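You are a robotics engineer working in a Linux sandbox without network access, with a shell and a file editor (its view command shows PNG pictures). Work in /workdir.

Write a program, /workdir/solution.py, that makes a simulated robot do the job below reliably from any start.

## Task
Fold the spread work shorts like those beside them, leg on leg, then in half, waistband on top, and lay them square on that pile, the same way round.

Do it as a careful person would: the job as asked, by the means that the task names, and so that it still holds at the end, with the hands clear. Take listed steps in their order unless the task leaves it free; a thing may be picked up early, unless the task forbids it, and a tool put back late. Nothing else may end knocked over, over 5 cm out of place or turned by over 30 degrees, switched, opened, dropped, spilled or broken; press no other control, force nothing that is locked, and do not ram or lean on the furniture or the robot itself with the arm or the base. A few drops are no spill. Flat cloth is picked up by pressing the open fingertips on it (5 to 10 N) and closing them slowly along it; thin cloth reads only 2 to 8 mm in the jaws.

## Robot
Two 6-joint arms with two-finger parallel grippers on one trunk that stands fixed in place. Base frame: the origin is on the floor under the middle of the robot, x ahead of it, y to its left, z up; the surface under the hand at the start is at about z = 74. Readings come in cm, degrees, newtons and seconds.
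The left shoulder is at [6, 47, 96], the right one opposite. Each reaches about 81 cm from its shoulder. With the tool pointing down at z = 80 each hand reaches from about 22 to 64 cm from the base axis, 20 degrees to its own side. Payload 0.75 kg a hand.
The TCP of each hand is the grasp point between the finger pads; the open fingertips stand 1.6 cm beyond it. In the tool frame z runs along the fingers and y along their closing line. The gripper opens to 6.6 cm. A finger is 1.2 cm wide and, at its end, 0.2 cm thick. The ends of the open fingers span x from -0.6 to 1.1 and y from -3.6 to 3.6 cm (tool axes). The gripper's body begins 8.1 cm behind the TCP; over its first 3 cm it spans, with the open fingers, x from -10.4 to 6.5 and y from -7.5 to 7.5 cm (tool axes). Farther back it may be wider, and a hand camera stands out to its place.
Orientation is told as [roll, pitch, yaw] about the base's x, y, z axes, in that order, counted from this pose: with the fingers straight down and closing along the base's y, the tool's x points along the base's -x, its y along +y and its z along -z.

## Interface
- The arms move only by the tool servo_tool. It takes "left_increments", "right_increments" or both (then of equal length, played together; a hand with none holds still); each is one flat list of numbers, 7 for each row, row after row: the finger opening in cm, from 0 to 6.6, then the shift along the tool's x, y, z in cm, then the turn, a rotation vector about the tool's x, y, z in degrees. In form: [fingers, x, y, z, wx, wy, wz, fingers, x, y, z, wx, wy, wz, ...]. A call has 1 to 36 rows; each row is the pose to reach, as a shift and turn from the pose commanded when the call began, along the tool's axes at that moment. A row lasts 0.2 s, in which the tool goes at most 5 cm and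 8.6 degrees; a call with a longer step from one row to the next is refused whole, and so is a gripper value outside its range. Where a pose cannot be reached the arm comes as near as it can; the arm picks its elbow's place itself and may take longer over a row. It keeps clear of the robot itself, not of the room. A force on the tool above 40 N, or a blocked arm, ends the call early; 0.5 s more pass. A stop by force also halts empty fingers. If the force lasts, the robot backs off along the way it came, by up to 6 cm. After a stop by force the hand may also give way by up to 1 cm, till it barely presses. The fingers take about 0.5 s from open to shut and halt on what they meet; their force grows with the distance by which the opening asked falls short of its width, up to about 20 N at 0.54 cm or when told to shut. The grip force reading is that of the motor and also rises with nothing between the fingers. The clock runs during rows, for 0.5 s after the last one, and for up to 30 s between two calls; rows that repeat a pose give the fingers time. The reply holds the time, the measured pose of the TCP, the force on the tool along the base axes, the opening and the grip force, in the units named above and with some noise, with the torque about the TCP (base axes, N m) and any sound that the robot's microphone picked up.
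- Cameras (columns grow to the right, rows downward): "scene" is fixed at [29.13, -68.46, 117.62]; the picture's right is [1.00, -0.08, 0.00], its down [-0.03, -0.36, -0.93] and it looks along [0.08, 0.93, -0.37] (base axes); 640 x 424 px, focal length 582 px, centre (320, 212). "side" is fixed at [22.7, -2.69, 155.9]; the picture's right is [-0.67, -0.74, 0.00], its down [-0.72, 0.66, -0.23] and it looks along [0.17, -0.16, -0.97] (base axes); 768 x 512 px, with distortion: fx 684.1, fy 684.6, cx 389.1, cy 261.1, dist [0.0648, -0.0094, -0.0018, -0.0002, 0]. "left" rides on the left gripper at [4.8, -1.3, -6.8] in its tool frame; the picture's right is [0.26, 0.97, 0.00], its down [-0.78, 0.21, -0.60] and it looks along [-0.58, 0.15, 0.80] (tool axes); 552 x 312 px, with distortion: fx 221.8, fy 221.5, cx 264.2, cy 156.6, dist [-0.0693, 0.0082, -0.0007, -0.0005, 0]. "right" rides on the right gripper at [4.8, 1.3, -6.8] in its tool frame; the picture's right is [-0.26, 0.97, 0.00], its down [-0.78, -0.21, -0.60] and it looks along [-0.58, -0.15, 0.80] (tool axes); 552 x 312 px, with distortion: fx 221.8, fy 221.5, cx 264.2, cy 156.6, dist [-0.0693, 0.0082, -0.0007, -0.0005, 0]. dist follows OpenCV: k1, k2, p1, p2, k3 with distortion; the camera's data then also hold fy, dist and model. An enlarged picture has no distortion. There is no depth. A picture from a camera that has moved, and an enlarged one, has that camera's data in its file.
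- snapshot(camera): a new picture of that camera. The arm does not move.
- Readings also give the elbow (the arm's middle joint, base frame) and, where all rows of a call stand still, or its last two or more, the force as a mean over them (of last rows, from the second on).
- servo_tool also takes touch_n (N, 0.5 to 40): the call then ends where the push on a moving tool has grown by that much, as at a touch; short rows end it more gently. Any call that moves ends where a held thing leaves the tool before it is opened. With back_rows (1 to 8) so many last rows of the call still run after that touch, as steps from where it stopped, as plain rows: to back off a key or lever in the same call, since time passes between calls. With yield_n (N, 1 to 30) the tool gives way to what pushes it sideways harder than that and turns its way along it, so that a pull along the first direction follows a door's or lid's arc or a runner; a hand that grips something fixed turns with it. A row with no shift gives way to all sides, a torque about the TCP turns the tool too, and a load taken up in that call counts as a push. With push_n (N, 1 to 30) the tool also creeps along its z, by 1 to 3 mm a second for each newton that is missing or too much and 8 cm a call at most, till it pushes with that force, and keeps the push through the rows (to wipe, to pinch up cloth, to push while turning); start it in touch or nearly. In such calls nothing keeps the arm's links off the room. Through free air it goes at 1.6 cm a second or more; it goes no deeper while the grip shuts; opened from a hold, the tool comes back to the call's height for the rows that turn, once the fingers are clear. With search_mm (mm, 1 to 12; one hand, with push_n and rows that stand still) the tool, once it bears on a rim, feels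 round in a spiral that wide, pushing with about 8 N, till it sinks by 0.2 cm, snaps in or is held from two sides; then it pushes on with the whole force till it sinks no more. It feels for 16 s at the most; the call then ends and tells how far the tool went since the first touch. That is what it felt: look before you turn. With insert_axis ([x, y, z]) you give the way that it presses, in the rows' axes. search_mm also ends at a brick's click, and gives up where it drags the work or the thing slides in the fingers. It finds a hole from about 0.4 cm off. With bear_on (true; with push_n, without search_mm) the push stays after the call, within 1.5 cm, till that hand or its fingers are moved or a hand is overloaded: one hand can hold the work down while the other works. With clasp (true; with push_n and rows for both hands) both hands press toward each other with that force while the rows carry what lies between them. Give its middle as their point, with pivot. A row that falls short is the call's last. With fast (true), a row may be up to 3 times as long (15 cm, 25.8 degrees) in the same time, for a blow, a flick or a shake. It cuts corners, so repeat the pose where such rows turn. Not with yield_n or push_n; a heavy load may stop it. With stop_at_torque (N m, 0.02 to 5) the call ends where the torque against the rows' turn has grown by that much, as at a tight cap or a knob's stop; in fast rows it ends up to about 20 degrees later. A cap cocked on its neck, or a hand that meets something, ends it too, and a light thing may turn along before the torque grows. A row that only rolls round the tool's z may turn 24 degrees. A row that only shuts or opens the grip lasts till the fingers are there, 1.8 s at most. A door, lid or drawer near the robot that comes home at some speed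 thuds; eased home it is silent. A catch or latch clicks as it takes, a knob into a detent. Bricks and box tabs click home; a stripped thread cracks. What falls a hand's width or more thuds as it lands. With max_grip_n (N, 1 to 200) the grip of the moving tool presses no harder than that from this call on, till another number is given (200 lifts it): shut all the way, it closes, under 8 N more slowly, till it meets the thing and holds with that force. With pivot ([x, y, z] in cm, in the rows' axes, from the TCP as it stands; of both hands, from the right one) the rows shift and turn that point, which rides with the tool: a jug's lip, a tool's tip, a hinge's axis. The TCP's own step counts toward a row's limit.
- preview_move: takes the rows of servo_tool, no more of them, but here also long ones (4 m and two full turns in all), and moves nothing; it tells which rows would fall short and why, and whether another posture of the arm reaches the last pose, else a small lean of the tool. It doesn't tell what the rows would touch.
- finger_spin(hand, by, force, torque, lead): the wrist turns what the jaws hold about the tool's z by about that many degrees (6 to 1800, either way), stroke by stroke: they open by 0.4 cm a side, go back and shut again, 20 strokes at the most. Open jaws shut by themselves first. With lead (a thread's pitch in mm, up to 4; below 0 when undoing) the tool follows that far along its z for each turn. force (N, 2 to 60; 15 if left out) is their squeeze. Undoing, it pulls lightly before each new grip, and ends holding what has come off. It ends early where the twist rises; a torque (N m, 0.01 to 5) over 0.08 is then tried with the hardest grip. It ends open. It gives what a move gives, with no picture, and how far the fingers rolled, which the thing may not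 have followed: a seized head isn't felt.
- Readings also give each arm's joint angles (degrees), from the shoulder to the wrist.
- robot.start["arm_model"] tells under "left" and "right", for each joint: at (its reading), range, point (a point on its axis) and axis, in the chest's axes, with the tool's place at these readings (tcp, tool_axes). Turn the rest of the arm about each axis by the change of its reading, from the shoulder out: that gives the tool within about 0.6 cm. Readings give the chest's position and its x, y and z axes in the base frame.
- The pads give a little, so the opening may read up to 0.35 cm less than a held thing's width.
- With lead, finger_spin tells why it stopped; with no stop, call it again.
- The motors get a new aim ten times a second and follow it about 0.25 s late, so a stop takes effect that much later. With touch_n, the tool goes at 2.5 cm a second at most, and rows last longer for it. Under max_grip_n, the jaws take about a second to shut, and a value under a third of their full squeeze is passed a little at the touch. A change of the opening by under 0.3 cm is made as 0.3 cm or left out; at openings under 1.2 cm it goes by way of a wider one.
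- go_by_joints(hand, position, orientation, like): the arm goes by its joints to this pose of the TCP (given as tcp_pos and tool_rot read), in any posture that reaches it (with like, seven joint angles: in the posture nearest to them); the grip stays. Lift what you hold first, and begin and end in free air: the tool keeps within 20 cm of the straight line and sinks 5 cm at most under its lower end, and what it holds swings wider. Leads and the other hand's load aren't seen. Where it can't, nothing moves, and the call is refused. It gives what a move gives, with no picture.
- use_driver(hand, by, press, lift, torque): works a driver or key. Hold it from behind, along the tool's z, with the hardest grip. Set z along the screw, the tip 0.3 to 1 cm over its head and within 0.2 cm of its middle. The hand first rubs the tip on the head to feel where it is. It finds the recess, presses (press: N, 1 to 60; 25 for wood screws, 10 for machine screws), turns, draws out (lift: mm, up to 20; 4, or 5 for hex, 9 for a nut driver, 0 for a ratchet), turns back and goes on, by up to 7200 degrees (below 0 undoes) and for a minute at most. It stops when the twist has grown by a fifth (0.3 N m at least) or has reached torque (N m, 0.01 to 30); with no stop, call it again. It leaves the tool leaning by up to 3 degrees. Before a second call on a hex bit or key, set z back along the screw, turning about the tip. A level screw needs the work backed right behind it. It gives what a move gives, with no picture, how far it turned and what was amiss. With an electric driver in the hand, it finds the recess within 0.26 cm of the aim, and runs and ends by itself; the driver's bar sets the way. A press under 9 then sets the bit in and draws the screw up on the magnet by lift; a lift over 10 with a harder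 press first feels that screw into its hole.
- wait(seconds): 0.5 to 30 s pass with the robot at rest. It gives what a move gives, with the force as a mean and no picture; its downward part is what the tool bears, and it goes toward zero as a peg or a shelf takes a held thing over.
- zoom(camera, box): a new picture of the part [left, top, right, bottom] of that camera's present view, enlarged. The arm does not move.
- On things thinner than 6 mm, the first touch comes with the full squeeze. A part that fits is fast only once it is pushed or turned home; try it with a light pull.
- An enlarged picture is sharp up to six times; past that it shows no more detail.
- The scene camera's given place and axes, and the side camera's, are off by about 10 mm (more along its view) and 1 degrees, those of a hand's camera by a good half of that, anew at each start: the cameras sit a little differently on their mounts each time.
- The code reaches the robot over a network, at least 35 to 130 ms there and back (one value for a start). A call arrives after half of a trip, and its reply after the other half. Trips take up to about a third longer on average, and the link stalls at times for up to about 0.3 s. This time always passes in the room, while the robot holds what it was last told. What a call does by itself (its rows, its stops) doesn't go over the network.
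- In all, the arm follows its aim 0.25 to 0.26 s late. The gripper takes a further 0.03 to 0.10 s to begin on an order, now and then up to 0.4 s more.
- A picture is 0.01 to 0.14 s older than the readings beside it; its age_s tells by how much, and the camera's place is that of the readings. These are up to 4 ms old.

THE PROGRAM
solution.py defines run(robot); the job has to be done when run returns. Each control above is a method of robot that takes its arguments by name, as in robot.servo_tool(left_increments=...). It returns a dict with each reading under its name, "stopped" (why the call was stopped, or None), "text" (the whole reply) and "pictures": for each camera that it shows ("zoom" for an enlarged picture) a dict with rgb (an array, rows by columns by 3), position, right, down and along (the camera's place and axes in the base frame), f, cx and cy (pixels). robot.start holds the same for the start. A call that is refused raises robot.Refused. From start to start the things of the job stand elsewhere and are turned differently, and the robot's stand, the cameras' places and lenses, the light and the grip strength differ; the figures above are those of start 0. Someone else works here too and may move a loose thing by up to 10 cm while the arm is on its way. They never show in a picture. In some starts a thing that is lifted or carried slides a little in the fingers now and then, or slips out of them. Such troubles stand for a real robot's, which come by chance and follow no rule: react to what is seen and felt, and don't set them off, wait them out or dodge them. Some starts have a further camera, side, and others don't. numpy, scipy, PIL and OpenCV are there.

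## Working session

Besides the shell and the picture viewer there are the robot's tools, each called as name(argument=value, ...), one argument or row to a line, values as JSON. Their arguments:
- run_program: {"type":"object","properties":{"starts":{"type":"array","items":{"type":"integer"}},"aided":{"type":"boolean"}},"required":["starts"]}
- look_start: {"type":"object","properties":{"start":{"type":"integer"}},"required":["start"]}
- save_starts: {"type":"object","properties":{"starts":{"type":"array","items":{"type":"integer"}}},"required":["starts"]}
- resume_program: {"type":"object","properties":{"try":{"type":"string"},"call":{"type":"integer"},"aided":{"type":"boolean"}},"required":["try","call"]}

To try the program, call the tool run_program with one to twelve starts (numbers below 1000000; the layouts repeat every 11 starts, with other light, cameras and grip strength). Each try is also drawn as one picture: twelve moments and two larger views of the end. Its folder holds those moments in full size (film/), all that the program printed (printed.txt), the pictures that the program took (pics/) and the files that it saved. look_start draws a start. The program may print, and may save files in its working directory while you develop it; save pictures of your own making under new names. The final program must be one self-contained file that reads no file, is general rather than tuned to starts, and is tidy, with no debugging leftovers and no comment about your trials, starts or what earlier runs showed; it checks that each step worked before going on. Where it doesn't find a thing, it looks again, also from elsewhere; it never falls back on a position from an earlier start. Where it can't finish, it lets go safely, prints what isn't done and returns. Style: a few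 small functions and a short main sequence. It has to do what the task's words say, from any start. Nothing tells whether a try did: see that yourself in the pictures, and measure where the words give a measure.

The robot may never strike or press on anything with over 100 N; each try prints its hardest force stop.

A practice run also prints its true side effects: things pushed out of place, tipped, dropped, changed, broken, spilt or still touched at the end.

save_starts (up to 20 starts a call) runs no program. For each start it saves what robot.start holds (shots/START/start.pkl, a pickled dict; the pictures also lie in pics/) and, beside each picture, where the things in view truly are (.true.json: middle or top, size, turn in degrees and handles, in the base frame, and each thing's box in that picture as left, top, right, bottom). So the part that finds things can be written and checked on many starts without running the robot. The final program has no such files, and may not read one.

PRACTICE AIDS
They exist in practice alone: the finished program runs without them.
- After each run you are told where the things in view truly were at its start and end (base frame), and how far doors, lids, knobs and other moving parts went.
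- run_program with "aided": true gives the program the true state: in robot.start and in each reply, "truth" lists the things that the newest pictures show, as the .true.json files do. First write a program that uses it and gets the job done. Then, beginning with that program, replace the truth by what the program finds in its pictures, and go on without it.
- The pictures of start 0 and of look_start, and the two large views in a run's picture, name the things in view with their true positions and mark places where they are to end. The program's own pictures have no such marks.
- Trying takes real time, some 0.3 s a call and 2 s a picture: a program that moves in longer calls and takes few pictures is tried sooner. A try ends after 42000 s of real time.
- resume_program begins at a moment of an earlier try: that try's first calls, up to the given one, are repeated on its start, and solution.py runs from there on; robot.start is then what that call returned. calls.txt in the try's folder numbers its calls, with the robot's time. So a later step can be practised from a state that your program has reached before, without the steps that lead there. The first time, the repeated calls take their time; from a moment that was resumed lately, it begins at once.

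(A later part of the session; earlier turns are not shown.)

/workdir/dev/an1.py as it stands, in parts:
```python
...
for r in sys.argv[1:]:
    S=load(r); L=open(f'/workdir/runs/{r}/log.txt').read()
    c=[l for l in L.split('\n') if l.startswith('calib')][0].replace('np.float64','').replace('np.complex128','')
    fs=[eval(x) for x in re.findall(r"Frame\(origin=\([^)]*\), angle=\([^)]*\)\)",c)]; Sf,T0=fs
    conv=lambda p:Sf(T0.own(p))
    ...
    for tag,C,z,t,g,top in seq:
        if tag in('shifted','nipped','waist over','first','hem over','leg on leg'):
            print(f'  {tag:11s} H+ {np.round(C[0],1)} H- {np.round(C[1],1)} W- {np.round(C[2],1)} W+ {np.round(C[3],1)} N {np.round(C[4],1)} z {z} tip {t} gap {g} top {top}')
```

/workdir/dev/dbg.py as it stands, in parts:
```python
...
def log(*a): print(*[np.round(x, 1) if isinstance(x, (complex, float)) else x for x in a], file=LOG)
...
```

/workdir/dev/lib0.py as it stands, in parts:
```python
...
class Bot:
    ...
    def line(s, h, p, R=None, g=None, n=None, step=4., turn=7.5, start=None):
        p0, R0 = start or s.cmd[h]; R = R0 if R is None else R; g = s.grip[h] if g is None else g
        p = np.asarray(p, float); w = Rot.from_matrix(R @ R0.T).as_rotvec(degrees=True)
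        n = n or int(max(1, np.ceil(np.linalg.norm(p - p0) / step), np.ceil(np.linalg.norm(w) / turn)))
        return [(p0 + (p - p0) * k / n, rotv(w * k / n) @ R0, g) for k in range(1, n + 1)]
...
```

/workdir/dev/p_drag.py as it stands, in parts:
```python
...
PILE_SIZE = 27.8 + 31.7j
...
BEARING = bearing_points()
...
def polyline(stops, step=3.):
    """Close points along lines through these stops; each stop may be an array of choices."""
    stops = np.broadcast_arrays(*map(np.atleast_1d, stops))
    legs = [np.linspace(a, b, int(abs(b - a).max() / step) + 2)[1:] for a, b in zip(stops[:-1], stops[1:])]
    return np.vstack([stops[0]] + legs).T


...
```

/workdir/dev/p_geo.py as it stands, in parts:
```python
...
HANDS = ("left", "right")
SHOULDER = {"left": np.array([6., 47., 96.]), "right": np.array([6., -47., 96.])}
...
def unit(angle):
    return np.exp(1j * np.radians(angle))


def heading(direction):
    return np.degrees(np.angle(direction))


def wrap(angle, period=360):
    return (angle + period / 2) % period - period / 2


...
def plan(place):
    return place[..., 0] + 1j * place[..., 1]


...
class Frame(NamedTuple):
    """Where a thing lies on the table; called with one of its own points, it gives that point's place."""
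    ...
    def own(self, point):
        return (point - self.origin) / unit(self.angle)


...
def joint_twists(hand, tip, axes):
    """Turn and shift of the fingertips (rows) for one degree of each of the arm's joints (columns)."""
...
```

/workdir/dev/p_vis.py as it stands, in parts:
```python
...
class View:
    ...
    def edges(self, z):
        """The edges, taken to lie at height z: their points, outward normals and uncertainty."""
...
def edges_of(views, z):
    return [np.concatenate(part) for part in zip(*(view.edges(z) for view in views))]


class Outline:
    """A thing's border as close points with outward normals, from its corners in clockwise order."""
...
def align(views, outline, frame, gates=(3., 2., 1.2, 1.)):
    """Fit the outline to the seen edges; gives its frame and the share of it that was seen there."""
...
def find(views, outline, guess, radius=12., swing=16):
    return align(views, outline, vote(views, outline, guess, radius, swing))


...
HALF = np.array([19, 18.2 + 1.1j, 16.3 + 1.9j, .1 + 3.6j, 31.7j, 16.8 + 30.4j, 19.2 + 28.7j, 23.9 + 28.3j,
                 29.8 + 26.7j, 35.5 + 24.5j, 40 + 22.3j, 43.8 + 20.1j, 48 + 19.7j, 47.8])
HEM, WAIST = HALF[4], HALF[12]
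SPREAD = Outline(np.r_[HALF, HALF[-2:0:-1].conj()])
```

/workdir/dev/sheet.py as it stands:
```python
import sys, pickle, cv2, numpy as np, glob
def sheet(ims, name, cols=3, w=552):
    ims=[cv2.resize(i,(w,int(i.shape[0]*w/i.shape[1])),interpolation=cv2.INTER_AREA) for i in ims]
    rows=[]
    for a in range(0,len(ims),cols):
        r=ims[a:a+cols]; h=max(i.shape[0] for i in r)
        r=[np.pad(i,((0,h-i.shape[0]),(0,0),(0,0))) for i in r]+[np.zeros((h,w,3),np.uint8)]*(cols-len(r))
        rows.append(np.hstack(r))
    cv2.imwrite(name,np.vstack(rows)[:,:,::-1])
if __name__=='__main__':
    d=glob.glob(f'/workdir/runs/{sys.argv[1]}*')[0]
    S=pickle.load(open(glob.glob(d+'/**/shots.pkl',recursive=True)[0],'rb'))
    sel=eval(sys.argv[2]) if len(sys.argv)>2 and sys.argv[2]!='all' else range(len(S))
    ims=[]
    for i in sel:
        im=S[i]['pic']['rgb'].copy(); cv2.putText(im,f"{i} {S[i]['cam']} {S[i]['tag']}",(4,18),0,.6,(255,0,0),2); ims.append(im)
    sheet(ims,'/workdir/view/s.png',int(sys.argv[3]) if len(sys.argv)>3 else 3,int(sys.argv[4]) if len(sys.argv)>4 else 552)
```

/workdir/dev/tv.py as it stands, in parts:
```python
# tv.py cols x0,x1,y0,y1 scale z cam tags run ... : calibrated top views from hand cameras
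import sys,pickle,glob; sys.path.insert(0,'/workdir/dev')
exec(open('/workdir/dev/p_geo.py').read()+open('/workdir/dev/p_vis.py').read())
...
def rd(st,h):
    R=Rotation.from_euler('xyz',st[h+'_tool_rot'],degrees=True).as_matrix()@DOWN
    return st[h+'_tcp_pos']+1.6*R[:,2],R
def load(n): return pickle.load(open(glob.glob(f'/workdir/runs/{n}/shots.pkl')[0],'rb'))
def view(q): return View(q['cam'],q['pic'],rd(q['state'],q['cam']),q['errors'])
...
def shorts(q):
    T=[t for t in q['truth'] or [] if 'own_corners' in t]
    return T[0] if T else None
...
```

View /workdir/view/s.png

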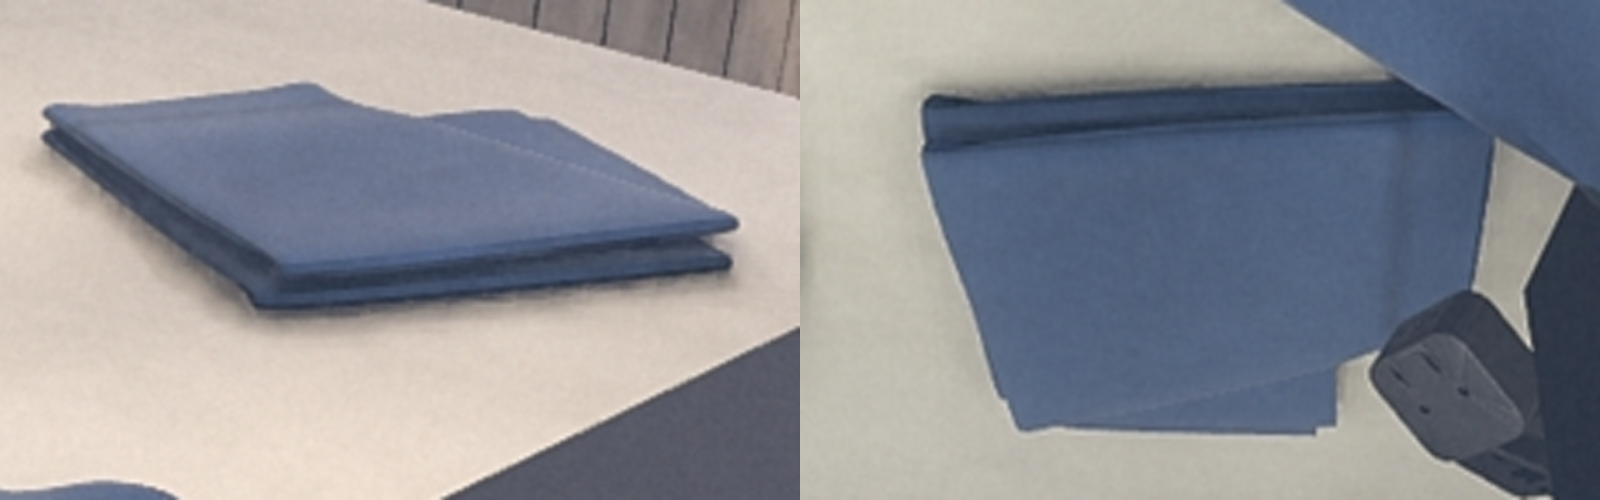

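```bash
cd /workdir
cat > dev/ev.py <<'EOF'
import sys; sys.path.insert(0,'/workdir/dev')
from tv import *
import re
np.set_printoptions(precision=1,suppress=True,linewidth=220)
class Run:
    def __init__(s,r):
        s.name=r; s.S=load(r); s.L=open(f'/workdir/runs/{r}/log.txt').read()
        c=[l for l in s.L.split('\n') if l.startswith('calib')][0].replace('np.float64','').replace('np.complex128','')
        s.Sf,s.T0=[eval(x) for x in re.findall(r"Frame\(origin=\([^)]*\), angle=\([^)]*\)\)",c)]
    def conv(s,p): return s.Sf(s.T0.own(p))
    def shots(s,tag,cam=None,zoom=False): return [q for q in s.S if q['tag']==tag and (cam is None or q['cam'] in cam) and q['zoom']==zoom]
    def C(s,Q):
        T=[shorts(q) for q in Q if shorts(q)]
        return s.conv(plan(np.array(T[0]['own_corners']+[T[0]['neck']]))) if T else None
    def pile(s,q):
        P=[t for t in q['truth'] or [] if 'own_corners' not in t and t['centre'][2]>75.6]
        return Frame(s.conv(complex(*P[0]['centre'][:2])),P[0]['yaw']+90+s.Sf.angle-s.T0.angle) if P else None
def tip(q,h):
    p=rd(q['state'],h); tw=joint_twists(h,*p)@q['errors'][h][:6]; return p[0]+tw[3:]
def r1(*a): return ' '.join(str(np.round(x,1)) if not isinstance(x,str) else x for x in a)
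def scatter(sets,box,s,outline=None):
    x0,x1,y0,y1=box; im=np.full((int((x1-x0)*s),int((y1-y0)*s),3),255,np.uint8); f=lambda p:(int((y1-p.imag)*s),int((x1-p.real)*s))
    for g in range(-100,100,5):
        cv2.line(im,f(complex(g,y0)),f(complex(g,y1)),(225,225,225) if g else (150,150,150)); cv2.line(im,f(complex(x0,g)),f(complex(x1,g)),(225,225,225) if g else (150,150,150))
    for k,P in enumerate(sets):
        c=tuple(int(v) for v in cv2.cvtColor(np.uint8([[[k*37%180,255,200]]]),cv2.COLOR_HSV2RGB)[0,0])
        for p in P: cv2.circle(im,f(p),1,c,-1)
    if outline is not None: cv2.polylines(im,[np.array([f(p) for p in outline])],False,(0,0,0),1)
    return im
EOF
python3 - <<'EOF'
import sys; sys.path.insert(0,'dev')
from ev import *
R=[Run(f'015_start{s}') for s in [7,18,29,51,2,3,4,5,6,8,10]]
RIGHT=Outline(np.r_[HALF[-1:0:-1].conj()],closed=False)
LEG=Outline(HALF[3:9],closed=False)
piles=[];legs=[];halves=[];packs=[]
for r in R:
    Q=r.shots('shifted',HANDS); C=r.C(r.shots('shifted')); S,q=find([view(x) for x in Q],SPREAD,Frame(22+27j,0))
    out=r1(r.name[4:],'spread',q*100,'W+',S(WAIST)-C[3],'W-',S(WAIST.conjugate())-C[2])
    Q=r.shots('nipped',HANDS)[:1]; C=r.C(Q); F,q=align([view(x) for x in Q],RIGHT,S)
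    out+=r1(' | nip',q*100,F(WAIST.conjugate())-C[2],F(HEM.conjugate())-C[1])
    Q=r.shots('first',['left']); C=r.C(r.shots('first')); v=view(Q[0]); G=Frame(F(24+25j)-HEM*unit(F.angle-50),F.angle-50); L,q=find([v],LEG,G,10,16)
    out+=r1(' | leg',q*100,L.angle-F.angle,F.own(L(HEM)),L(HEM)-C[0]); legs.append(L.own(v.edges(74.3)[0]))
    Q=r.shots('leg on leg',HANDS); C=r.C(r.shots('leg on leg')); V=[view(x) for x in Q]; F2,q=align(V,RIGHT,F)
    out+=r1(' | lol',q*100,F2(WAIST.conjugate())-C[2],F2(HEM.conjugate())-C[1]); T=Frame(C[1]+31.7j*unit(heading(C[2]-C[1])-14.1),heading(C[2]-C[1])-14.1); halves.append(T.own(edges_of(V,74.5)[0]))
    q=r.shots('pile')[-1]; piles.append(r.pile(q).own(view(q).edges(76.6)[0]))
    Q=r.shots('laid',['left']); B=tip(Q[0],'right'); packs.append(view(Q[0]).edges(74.8)[0]-plan(B))
    print(out)
sheet([scatter(piles,(-20,20,-20,20),14),scatter(legs,(-5,35,-2,38),14,HALF[3:9]),scatter(halves,(-4,52,-40,16),10,HALF.conj()),scatter(packs,(-8,32,-10,30),14)],'view/s.png',2,560)
EOF
```

```text
start7 spread 65.7 W+ (-0.1+0.5j) W- (0.5+0.6j) | nip 69.9 -0.1j (-0.1-0.1j) | leg 84.4 -46.2 (22.2+26.3j) (-0.1+0.4j) | lol 83.6 (-0.5-0.1j) (-0.6-0.2j)
start18 spread 78.3 W+ (-0.1+0.4j) W- (0.5+0.4j) | nip 73.3 (0.4+0.2j) (-0.1+0j) | leg 81.0 -49.1 (23.9+25.7j) (0.2+0.1j) | lol 87.0 (0.1+0.1j) (-0.1+0.1j)
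start29 spread 65.7 W+ (0.1+0.6j) W- (0.8+0.6j) | nip 71.6 (0.3+0j) (0.2+0.1j) | leg 91.1 -45.0 (23.5+24.4j) (-0.3+0.1j) | lol 78.5 (-0.7-2.4j) (-1.3-0.1j)
start51 spread 69.1 W+ (-0.2+0.4j) W- (0.5+0.5j) | nip 76.8 (0.2+0j) (-0.1+0.1j) | leg 87.8 -47.3 (23.8+25.8j) (-0.2+0j) | lol 81.9 (0.1+0.1j) (-0+0j)
start2 spread 84.2 W+ (-0.2+0.4j) W- (0.4+0.4j) | nip 68.2 (0.2-0j) (-0.2-0j) | leg 91.1 -50.6 (25.6+26j) (-0-0.2j) | lol 87.0 (0.2-0.1j) (-0-0j)
start3 spread 69.9 W+ (-0.4+0.4j) W- (0.4+0.4j) | nip 73.3 (0.2-0.1j) (0.1-0.1j) | leg 91.1 -42.8 (22.4+24.5j) (-0.3-0.1j) | lol 81.9 (-1.2-2.6j) (-1.7-0j)
start4 spread 83.4 W+ (-0+0.6j) W- (0.8+0.6j) | nip 73.3 (0.9+0.4j) 0j | leg 87.8 -51.1 (25+25.7j) (-0.3+0.1j) | lol 90.4 (0.2-0j) -0.1j
start5 spread 89.3 W+ (-0+0.4j) W- (0.6+0.5j) | nip 71.6 -0j (-0.1+0j) | leg 87.8 -47.2 (24.6+24.8j) 0.1j | lol 83.6 (0.1+0.1j) 0j
start6 spread 67.4 W+ (-0.1+0.3j) W- (0.6+0.3j) | nip 76.8 (0.2-0.2j) (0.1-0.1j) | leg 87.8 -47.2 (23.7+25j) (0.5+0.2j) | lol 87.0 (-0.9-0.9j) (-1.1-0.1j)
start8 spread 65.7 W+ (0.3+0.5j) W- (1+0.5j) | nip 73.3 (0.4+0.2j) (0.2+0.1j) | leg 87.8 -48.6 (24.6+25.3j) (0.3+0.3j) | lol 92.1 (0.1+0.1j) (0.1+0j)
start10 spread 73.3 W+ (-0.2+0.4j) W- (0.6+0.4j) | nip 73.3 (0.6+0.4j) (-0+0j) | leg 23.6 -18.3 (16.7+33.7j) (16.5+2.3j) | lol 83.6 (0.3+0.3j) 0j
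```

View /workdir/view/s.png

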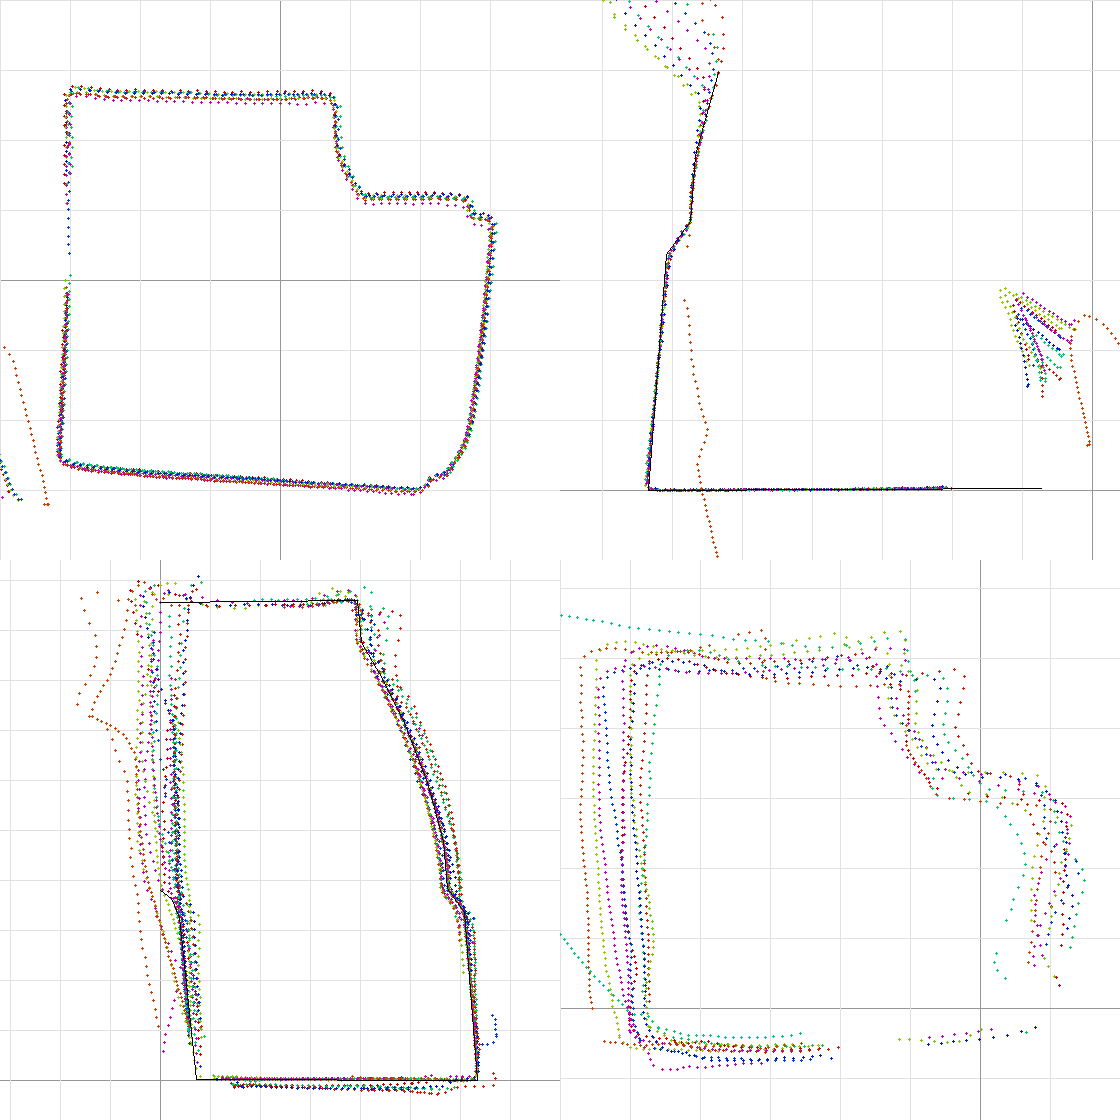

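```bash
cd /workdir && python3 - <<'EOF'
import sys; sys.path.insert(0,'dev')
from ev import *
R=[Run(f'015_start{s}') for s in [7,18,29,51,2,3,4,6,8,10]]
sets=[[] for k in range(5)]; ends=[]
for r in R:
    Z=[q for q in r.S if q['zoom'] and q['tag'].startswith(('drag','arr'))]
    ch=[l for l in r.L.split('\n') if l.startswith('CHECK')]
    P=r.pile(r.shots('pile')[-1]); out=r.name[4:]
    for k,q in enumerate(Z[:5]):
        a=float(ch[k].split()[3]); B=plan(tip(q,'right')); p,n,d=view(q).edges(74.8); C=r.C([x for x in r.S if x['tag']==q['tag'] and x['call']>=q['call'] and x['call']<q['call']+3])
        o=P.own(p); keep=(abs(o.real)>17)|(abs(o.imag)>19)
        sets[k].append(Frame(B,a).own(p[keep])); out+=r1(' |',P.own(B),a-P.angle,heading(C[4]-C[2])-90-P.angle)
    print(out)
    ends.append(P.own(view(r.shots('end',['right'])[-1]).edges(78)[0]))
sheet([scatter(s,(-10,35,-10,35),12) for s in sets]+[scatter(ends,(-22,22,-22,22),12)],'view/s.png',3,540)
EOF
```

```text
start7 | (24.3+4.2j) 84.3 86.8 | (11.6+0.4j) 51.7 63.6 | (-0.4-3.1j) 8.6 11.7 | (-8.3-2.8j) -9.1 -6.9 | (-11-10.1j) -1.2 1.7
start18 | (23.7+6.9j) 88.3 89.2 | (10.2+1.9j) 55.2 66.1 | (-1.1-4.5j) 16.1 17.0 | (-7.9-5.1j) -0.1 -0.5 | (-12.8-10.2j) -1.4 -2.3
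start29 | (24.4+3.3j) 75.8 85.4 | (10.7+2.3j) 46.0 70.7 | (-0.7-2.7j) 15.8 36.5 | (-3.4-9.4j) 7.7 17.8 | (-11.6-9.2j) -16.4 -4.6
start51 | (23.7+5.6j) 90.6 92.1 | (11.2+0.5j) 60.5 70.3 | (-0.8-4.1j) 22.8 27.0 | (-6.9-5.9j) 4.9 3.9 | (-13.1-7.7j) -6.6 -8.4
start2 | (24.2+8.2j) 86.6 88.8 | (10.9+2.8j) 52.0 63.6 | (-0.7-3.8j) 13.9 15.9 | (-7.1-5.8j) -0.1 0.4 | (-11.9-10.6j) -3.5 -1.9
start3 | (18.4+16.4j) 50.0 53.5 | (8.1+7.6j) 19.4 22.9 | (-2.7+0.5j) -1.4 -0.5 | (-9.6-1.9j) -11.0 -9.2 | (-12.3-8.5j) -4.4 0.1
start4 | (21.2+10.1j) 73.9 74.5 | (9+4.6j) 36.2 43.2 | (-1.8-1.5j) 4.8 4.5 | (-9.1-2.1j) -10.3 -9.5 | (-11.7-8.8j) -3.9 -4.5
start6 | (19.7+14.7j) 64.4 66.7 | (9.1+6.2j) 28.2 33.4 | (-2-0.8j) 4.0 5.6 | (-8.1-3.7j) -4.1 -1.9 | (-11.7-9.5j) -1.8 3.7
start8 | (19.2+14.4j) 62.8 65.7 | (8.6+6.1j) 27.9 31.2 | (-2.6-0.5j) 3.1 2.8 | (-8.6-3.5j) -3.5 -1.9 | (-12.4-9.3j) -2.1 -0.1
start10 | (21.8+12.1j) 72.0 75.4 | (9.9+4.8j) 37.0 43.7 | (-0.6-2.9j) 9.0 12.0 | (-6.8-5.5j) -1.8 0.7 | (-10.9-11.1j) -1.6 1.8
```

View /workdir/view/s.png

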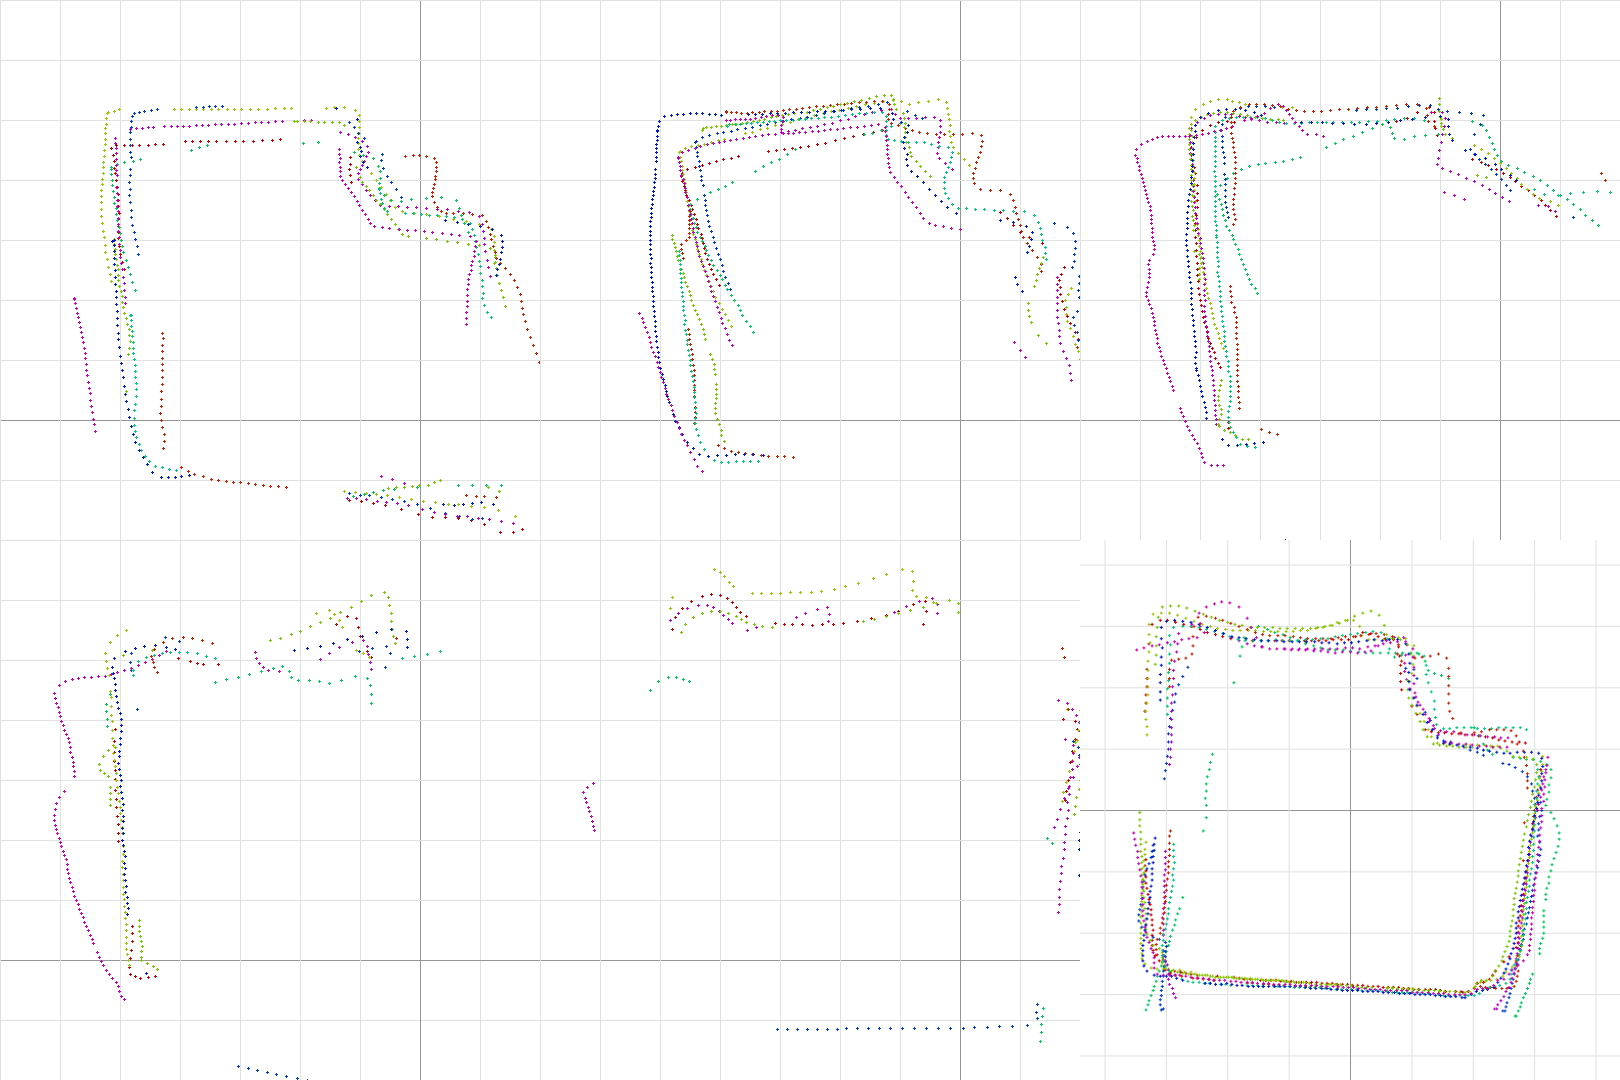

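```bash
cd /workdir && cat > dev/drag2.py <<'EOF'
import sys; sys.path.insert(0,'/workdir/dev')
from ev import *
exec(open('/workdir/dev/p_drag.py').read())
def data():
    D=[]
    for s in [7,18,29,51,2,3,4,6,8,10]:
        r=Run(f'015_start{s}'); P=r.pile(r.shots('pile')[-1]); B=plan(tip(r.shots('laid')[0],'right'))
        a=float([l for l in r.L.split('\n') if l.startswith('packet')][0].split()[1])
        for k,l in enumerate([l for l in r.L.split('\n') if l.startswith('CHECK')][:5]):
            w=l.split(); B2=complex(w[1]); a2=float(w[3])
            path=polyline([B,B+12*unit(-58),B2] if k==0 else [B,B2])
            m=wrap(heading(B2-B)-a+90)-90
            D.append((s,k,path,a,a2,P,m)); B,a=B2,a2
    return D
def trail2(paths,angle,pile,r0,ratio,shift,margin,soft=2):
    Bp=BEARING+shift
    angles=np.full(len(paths),float(angle)); load=1+np.tanh((abs(Bp)-r0)/3)
    for here,there in zip(paths.T[:-1],paths.T[1:]):
        move,turn=(there-here)[:,None],np.zeros(len(paths))
        for _ in range(6):
            arms=Bp*unit(angles+np.degrees(turn)/2)[:,None]; over=pile.own(arms+(here+there)[:,None]/2)
            on=(1+np.tanh((PILE_SIZE.real/2+margin-abs(over.real))/soft))*(1+np.tanh((PILE_SIZE.imag/2+margin-abs(over.imag))/soft))
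            drag=load*(1+ratio*on)/(abs(move+1j*turn[:,None]*arms)+.05*abs(move)+1e-6)
            turn=-(drag*(move/(1j*arms)).real*abs(arms)**2).sum(1)/(drag*abs(arms)**2).sum(1)
        angles+=np.degrees(turn)
    return angles
if __name__=='__main__':
    D=data(); use=[d for d in D if not(d[0] in(29,51) and d[1]>1) and d[6]>-215]
    res=lambda x,D:np.array([trail2(d[2],d[3],d[5],x[0],x[1],complex(x[2],x[3]),x[4])[0]-d[4] for d in D])
    x0=np.array([10,1.1,0,0,1.]); print(res(x0,D).reshape(-1,5)); print(np.array([d[6] for d in D]).reshape(-1,5))
    x=least_squares(lambda x:np.r_[res(x,use),(x-x0)/[3,1,1,1,1]],x0,loss='soft_l1',f_scale=2).x; print(np.round(x,2)); print(res(x,D).reshape(-1,5), res(x,use).std())
EOF
python3 dev/drag2.py
```

```text
[[ 5.9 -0.3  8.2 -0.6  1.4]
 [ 3.8 -2.2  4.4  0.1  0.7]
 [12.8 -2.7 -2.4  8.7  6.3]
 [ 1.2 -3.3  2.   3.5  1.5]
 [ 5.2 -1.   3.5  0.9  2.1]
 [ 0.7  4.2  4.7  1.7  2.2]
 [ 8.7  4.   5.   0.7  2.8]
 [-0.2  5.   2.1  0.3  1.7]
 [ 3.2  4.3  2.5 -0.4  2.1]
 [ 8.8  0.2  2.3  0.2  1.6]]
[[ -43.4 -247.3 -215.3 -190.9 -102. ]
 [ -45.9 -248.1 -206.1 -191.1 -133.3]
 [ -40.  -251.8 -202.2 -127.9 -187.8]
 [ -50.6 -248.3 -219.8 -186.1 -169.1]
 [ -38.5 -244.5 -202.8 -176.4 -135. ]
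 [ -56.4 -189.6 -165.9 -159.  -102. ]
 [ -30.9 -229.9 -186.9 -179.6 -100.9]
 [ -47.1 -205.7 -176.1 -158.4 -117.6]
 [ -61.6 -204.9 -177.  -157.1 -120.3]
 [ -37.7 -220.7 -180.8 -166.  -124. ]]
[ 8.4  2.  -1.2  0.1  2.9]
[[ 0.6 -2.1  7.2 -1.4  0.3]
 [-2.3 -4.3  3.2 -0.4 -0.4]
 [ 7.8 -4.3 -4.6  7.7  5.7]
 [-4.6 -5.1  1.3  3.   0.6]
 [-1.  -3.4  1.7  0.   1.1]
 [-1.1  0.8  1.8  0.1  1.1]
 [ 3.2 -0.6  1.4 -0.6  1.7]
 [-1.8  0.2 -1.6 -1.   0.6]
 [ 0.3 -0.5 -1.  -1.8  0.9]
 [ 4.2 -5.6 -1.3 -0.9  0.7]] 2.1007870448551844
```

```bash
cd /workdir && cat > dev/p_drag.py <<'EOF'
# ---------------------------------------------------------------- dragging

def bearing_points():
    """Where the folded shorts bear on their ground, from the corner by which they are dragged."""
    grid = (np.arange(2, 48, 4)[:, None] + 1j * np.arange(2, 32, 4)).ravel()
    border = np.float32(np.c_[HALF.real, HALF.imag])
    grid = np.array([p for p in grid if cv2.pointPolygonTest(border, (p.real, p.imag), False) > 0])
    return abs(grid.real - FOLD) - 2.7 + 1j * (GRASP_Y - grid.imag)


BEARING = bearing_points()


def trail(paths, angle, pile):
    """The packet's heading at each point of these paths (rows) when its corner is led along them.

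    At each step it turns so that friction takes the least work; the pile holds harder than the table.
    """
    angles = [np.full(len(paths), float(angle))]
    load = 1 + np.tanh((abs(BEARING) - 8.4) / 3)
    for here, there in zip(paths.T[:-1], paths.T[1:]):
        move, turn = (there - here)[:, None], np.zeros(len(paths))
        for _ in range(6):
            arms = BEARING * unit(angles[-1] + np.degrees(turn) / 2)[:, None]
            over = pile.own(arms + (here + there)[:, None] / 2)
            on_pile = (1 + np.tanh((16.8 - abs(over.real)) / 2)) * (1 + np.tanh((18.8 - abs(over.imag)) / 2))
            drag = load * (1 + 2 * on_pile) / (abs(move + 1j * turn[:, None] * arms) + .05 * abs(move) + 1e-6)
            turn = -(drag * (move / (1j * arms)).real * abs(arms) ** 2).sum(1) / (drag * abs(arms) ** 2).sum(1)
        angles.append(angles[-1] + np.degrees(turn))
    return np.array(angles).T


def plan_drag(start, angle, goal, pile):
    """A curve to the goal that leaves the packet square to the pile, and the packet's headings along it.

    The corner may only pull: led toward either of its edges, it would buckle the cloth.
    """
    s = np.linspace(0, 1, int(abs(goal - start) / 2.2) + 4)
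    random = np.random.default_rng(0)
    bends, spread = np.array([1 / 3, 2 / 3], complex), .4
    for _ in range(5):
        tried = bends + spread * np.r_[[[0, 0]], plan(random.normal(size=(60, 2, 2)))]
        paths = start + (goal - start) * (tried @ [3 * s * (1 - s) ** 2, 3 * s ** 2 * (1 - s)] + s ** 3)
        angles = trail(paths, angle, pile)
        steps = np.diff(paths) / unit((angles[:, 1:] + angles[:, :-1]) / 2)
        buckling = 2 * np.maximum(0, steps.imag) + .5 * np.maximum(0, steps.real + .3 * steps.imag)
        beyond = np.maximum(0, abs(paths - plan(SHOULDER["right"])) - 68) + np.maximum(0, 26 - paths.real)
        cost = .5 * abs(angles[:, -1] - pile.angle) + (buckling + .08 * abs(steps)).sum(1) + beyond.sum(1)
        best = cost.argmin()
        bends, spread = tried[best], .55 * spread
    return paths[best], angles[best]
EOF
cat > dev/drag3.py <<'EOF'
import sys,time; sys.path.insert(0,'/workdir/dev')
from ev import *
FOLD,GRASP_Y=19.5,25.8
exec(open('/workdir/dev/p_drag.py').read())
P={1:(55.5,-39.8,15),2:(49.2,-42.6,-15),3:(41.8,-58.3,12),4:(52,-43.3,1),5:(54,-48.7,-15),6:(41.3,-52.9,4),7:(49.8,-45.9,-19),8:(43.8,-64.2,1),9:(43.6,-47.4,-7),10:(40.9,-44.2,-9)}
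ims=[]
for B,h in eval(sys.argv[1]):
  for k,(x,y,a) in P.items():
    pile=Frame(complex(x,y),a); goal=pile(-12.2-10j); t=time.process_time(); p,A=plan_drag(B,h,goal,pile); t=time.process_time()-t
    st=np.diff(p)/unit((A[1:]+A[:-1])/2)
    print(k,r1('miss',A[-1]-a,'fold',np.maximum(0,st.imag).sum(),'side',np.maximum(0,st.real).sum(),'len',abs(st).sum(),'maxh',A.max(),'r',abs(p-(6-47j)).max(),'t',t))
    if k in(1,5,7,8):
        im=scatter([p],(20,100,-85,25),4,pile(np.array([13.9+15.8j,13.9-15.8j,-13.9-15.8j,-13.9+15.8j,13.9+15.8j])))
        for q,b in list(zip(p,A))[::4]:
            cv2.polylines(im,[np.array([(int((25-c.imag)*4),int((100-c.real)*4)) for c in Frame(q,b)(np.array([-1.5-3j,-1.5+25j,25+25j,25+6j,17+3j,17-5.5j]))])],True,(120,120,255),1)
        ims.append(im)
sheet(ims,'/workdir/view/s.png',4,440)
EOF
python3 dev/drag3.py "[(35-9j,0),(45-9j,0),(46-14j,20)]"
```

```text
1 miss -0.1 fold 0.0 side 7.4 len 60.6 maxh 64.8 r 55.4 t 0.1
2 miss -0.0 fold 0.0 side 8.1 len 67.8 maxh 56.8 r 54.5 t 0.1
3 miss -0.0 fold 0.0 side 0.2 len 68.0 maxh 45.9 r 47.8 t 0.1
4 miss 0.0 fold 0.0 side 5.9 len 66.0 maxh 63.5 r 54.7 t 0.1
5 miss 0.2 fold 0.0 side 8.4 len 76.0 maxh 62.4 r 58.6 t 0.1
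6 miss 0.0 fold 0.0 side 0.2 len 66.2 maxh 53.6 r 47.8 t 0.1
7 miss 0.3 fold 0.0 side 8.6 len 73.7 maxh 61.4 r 57.1 t 0.1
8 miss -0.0 fold 0.0 side 1.7 len 78.1 maxh 53.5 r 47.8 t 0.1
9 miss -0.2 fold 0.0 side 3.9 len 68.5 maxh 59.4 r 48.5 t 0.1
10 miss 0.0 fold 0.0 side 3.1 len 63.8 maxh 54.6 r 47.8 t 0.1
1 miss 0.0 fold 0.0 side 3.5 len 52.2 maxh 51.9 r 54.5 t 0.1
2 miss -0.0 fold 0.0 side 3.3 len 62.8 maxh 51.7 r 55.7 t 0.1
3 miss 0.1 fold 0.0 side 0.0 len 66.1 maxh 33.9 r 54.5 t 0.1
4 miss -0.0 fold 0.0 side 2.4 len 56.6 maxh 45.3 r 54.5 t 0.1
5 miss -0.2 fold 0.0 side 3.7 len 69.6 maxh 55.7 r 59.0 t 0.1
6 miss -0.0 fold 0.0 side 0.7 len 61.6 maxh 30.7 r 54.5 t 0.1
7 miss -0.0 fold 0.0 side 2.7 len 66.3 maxh 50.9 r 55.6 t 0.1
8 miss 0.0 fold 0.0 side 0.0 len 75.0 maxh 41.0 r 54.5 t 0.1
9 miss 0.0 fold 0.0 side 1.6 len 58.9 maxh 35.8 r 54.5 t 0.1
10 miss -0.0 fold 0.0 side 0.2 len 55.0 maxh 31.6 r 54.5 t 0.1
1 miss -0.0 fold 0.0 side 0.9 len 47.7 maxh 56.7 r 54.3 t 0.1
2 miss 0.1 fold 0.0 side 1.3 len 54.7 maxh 48.3 r 53.0 t 0.1
3 miss 0.1 fold 0.0 side 0.0 len 61.3 maxh 36.1 r 51.9 t 0.1
4 miss 0.0 fold 0.0 side 0.3 len 53.3 maxh 54.4 r 54.3 t 0.1
5 miss 0.0 fold 0.0 side 1.6 len 63.4 maxh 54.7 r 56.8 t 0.1
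6 miss -0.0 fold 0.0 side 0.0 len 56.7 maxh 35.2 r 51.9 t 0.1
7 miss 0.1 fold 0.0 side 1.3 len 59.5 maxh 50.2 r 53.7 t 0.1
8 miss -0.0 fold 0.0 side 0.0 len 69.1 maxh 39.3 r 51.9 t 0.1
9 miss 0.1 fold 0.0 side 0.0 len 53.7 maxh 39.8 r 51.9 t 0.1
10 miss -0.1 fold 0.0 side 0.0 len 50.3 maxh 35.8 r 51.9 t 0.1
```

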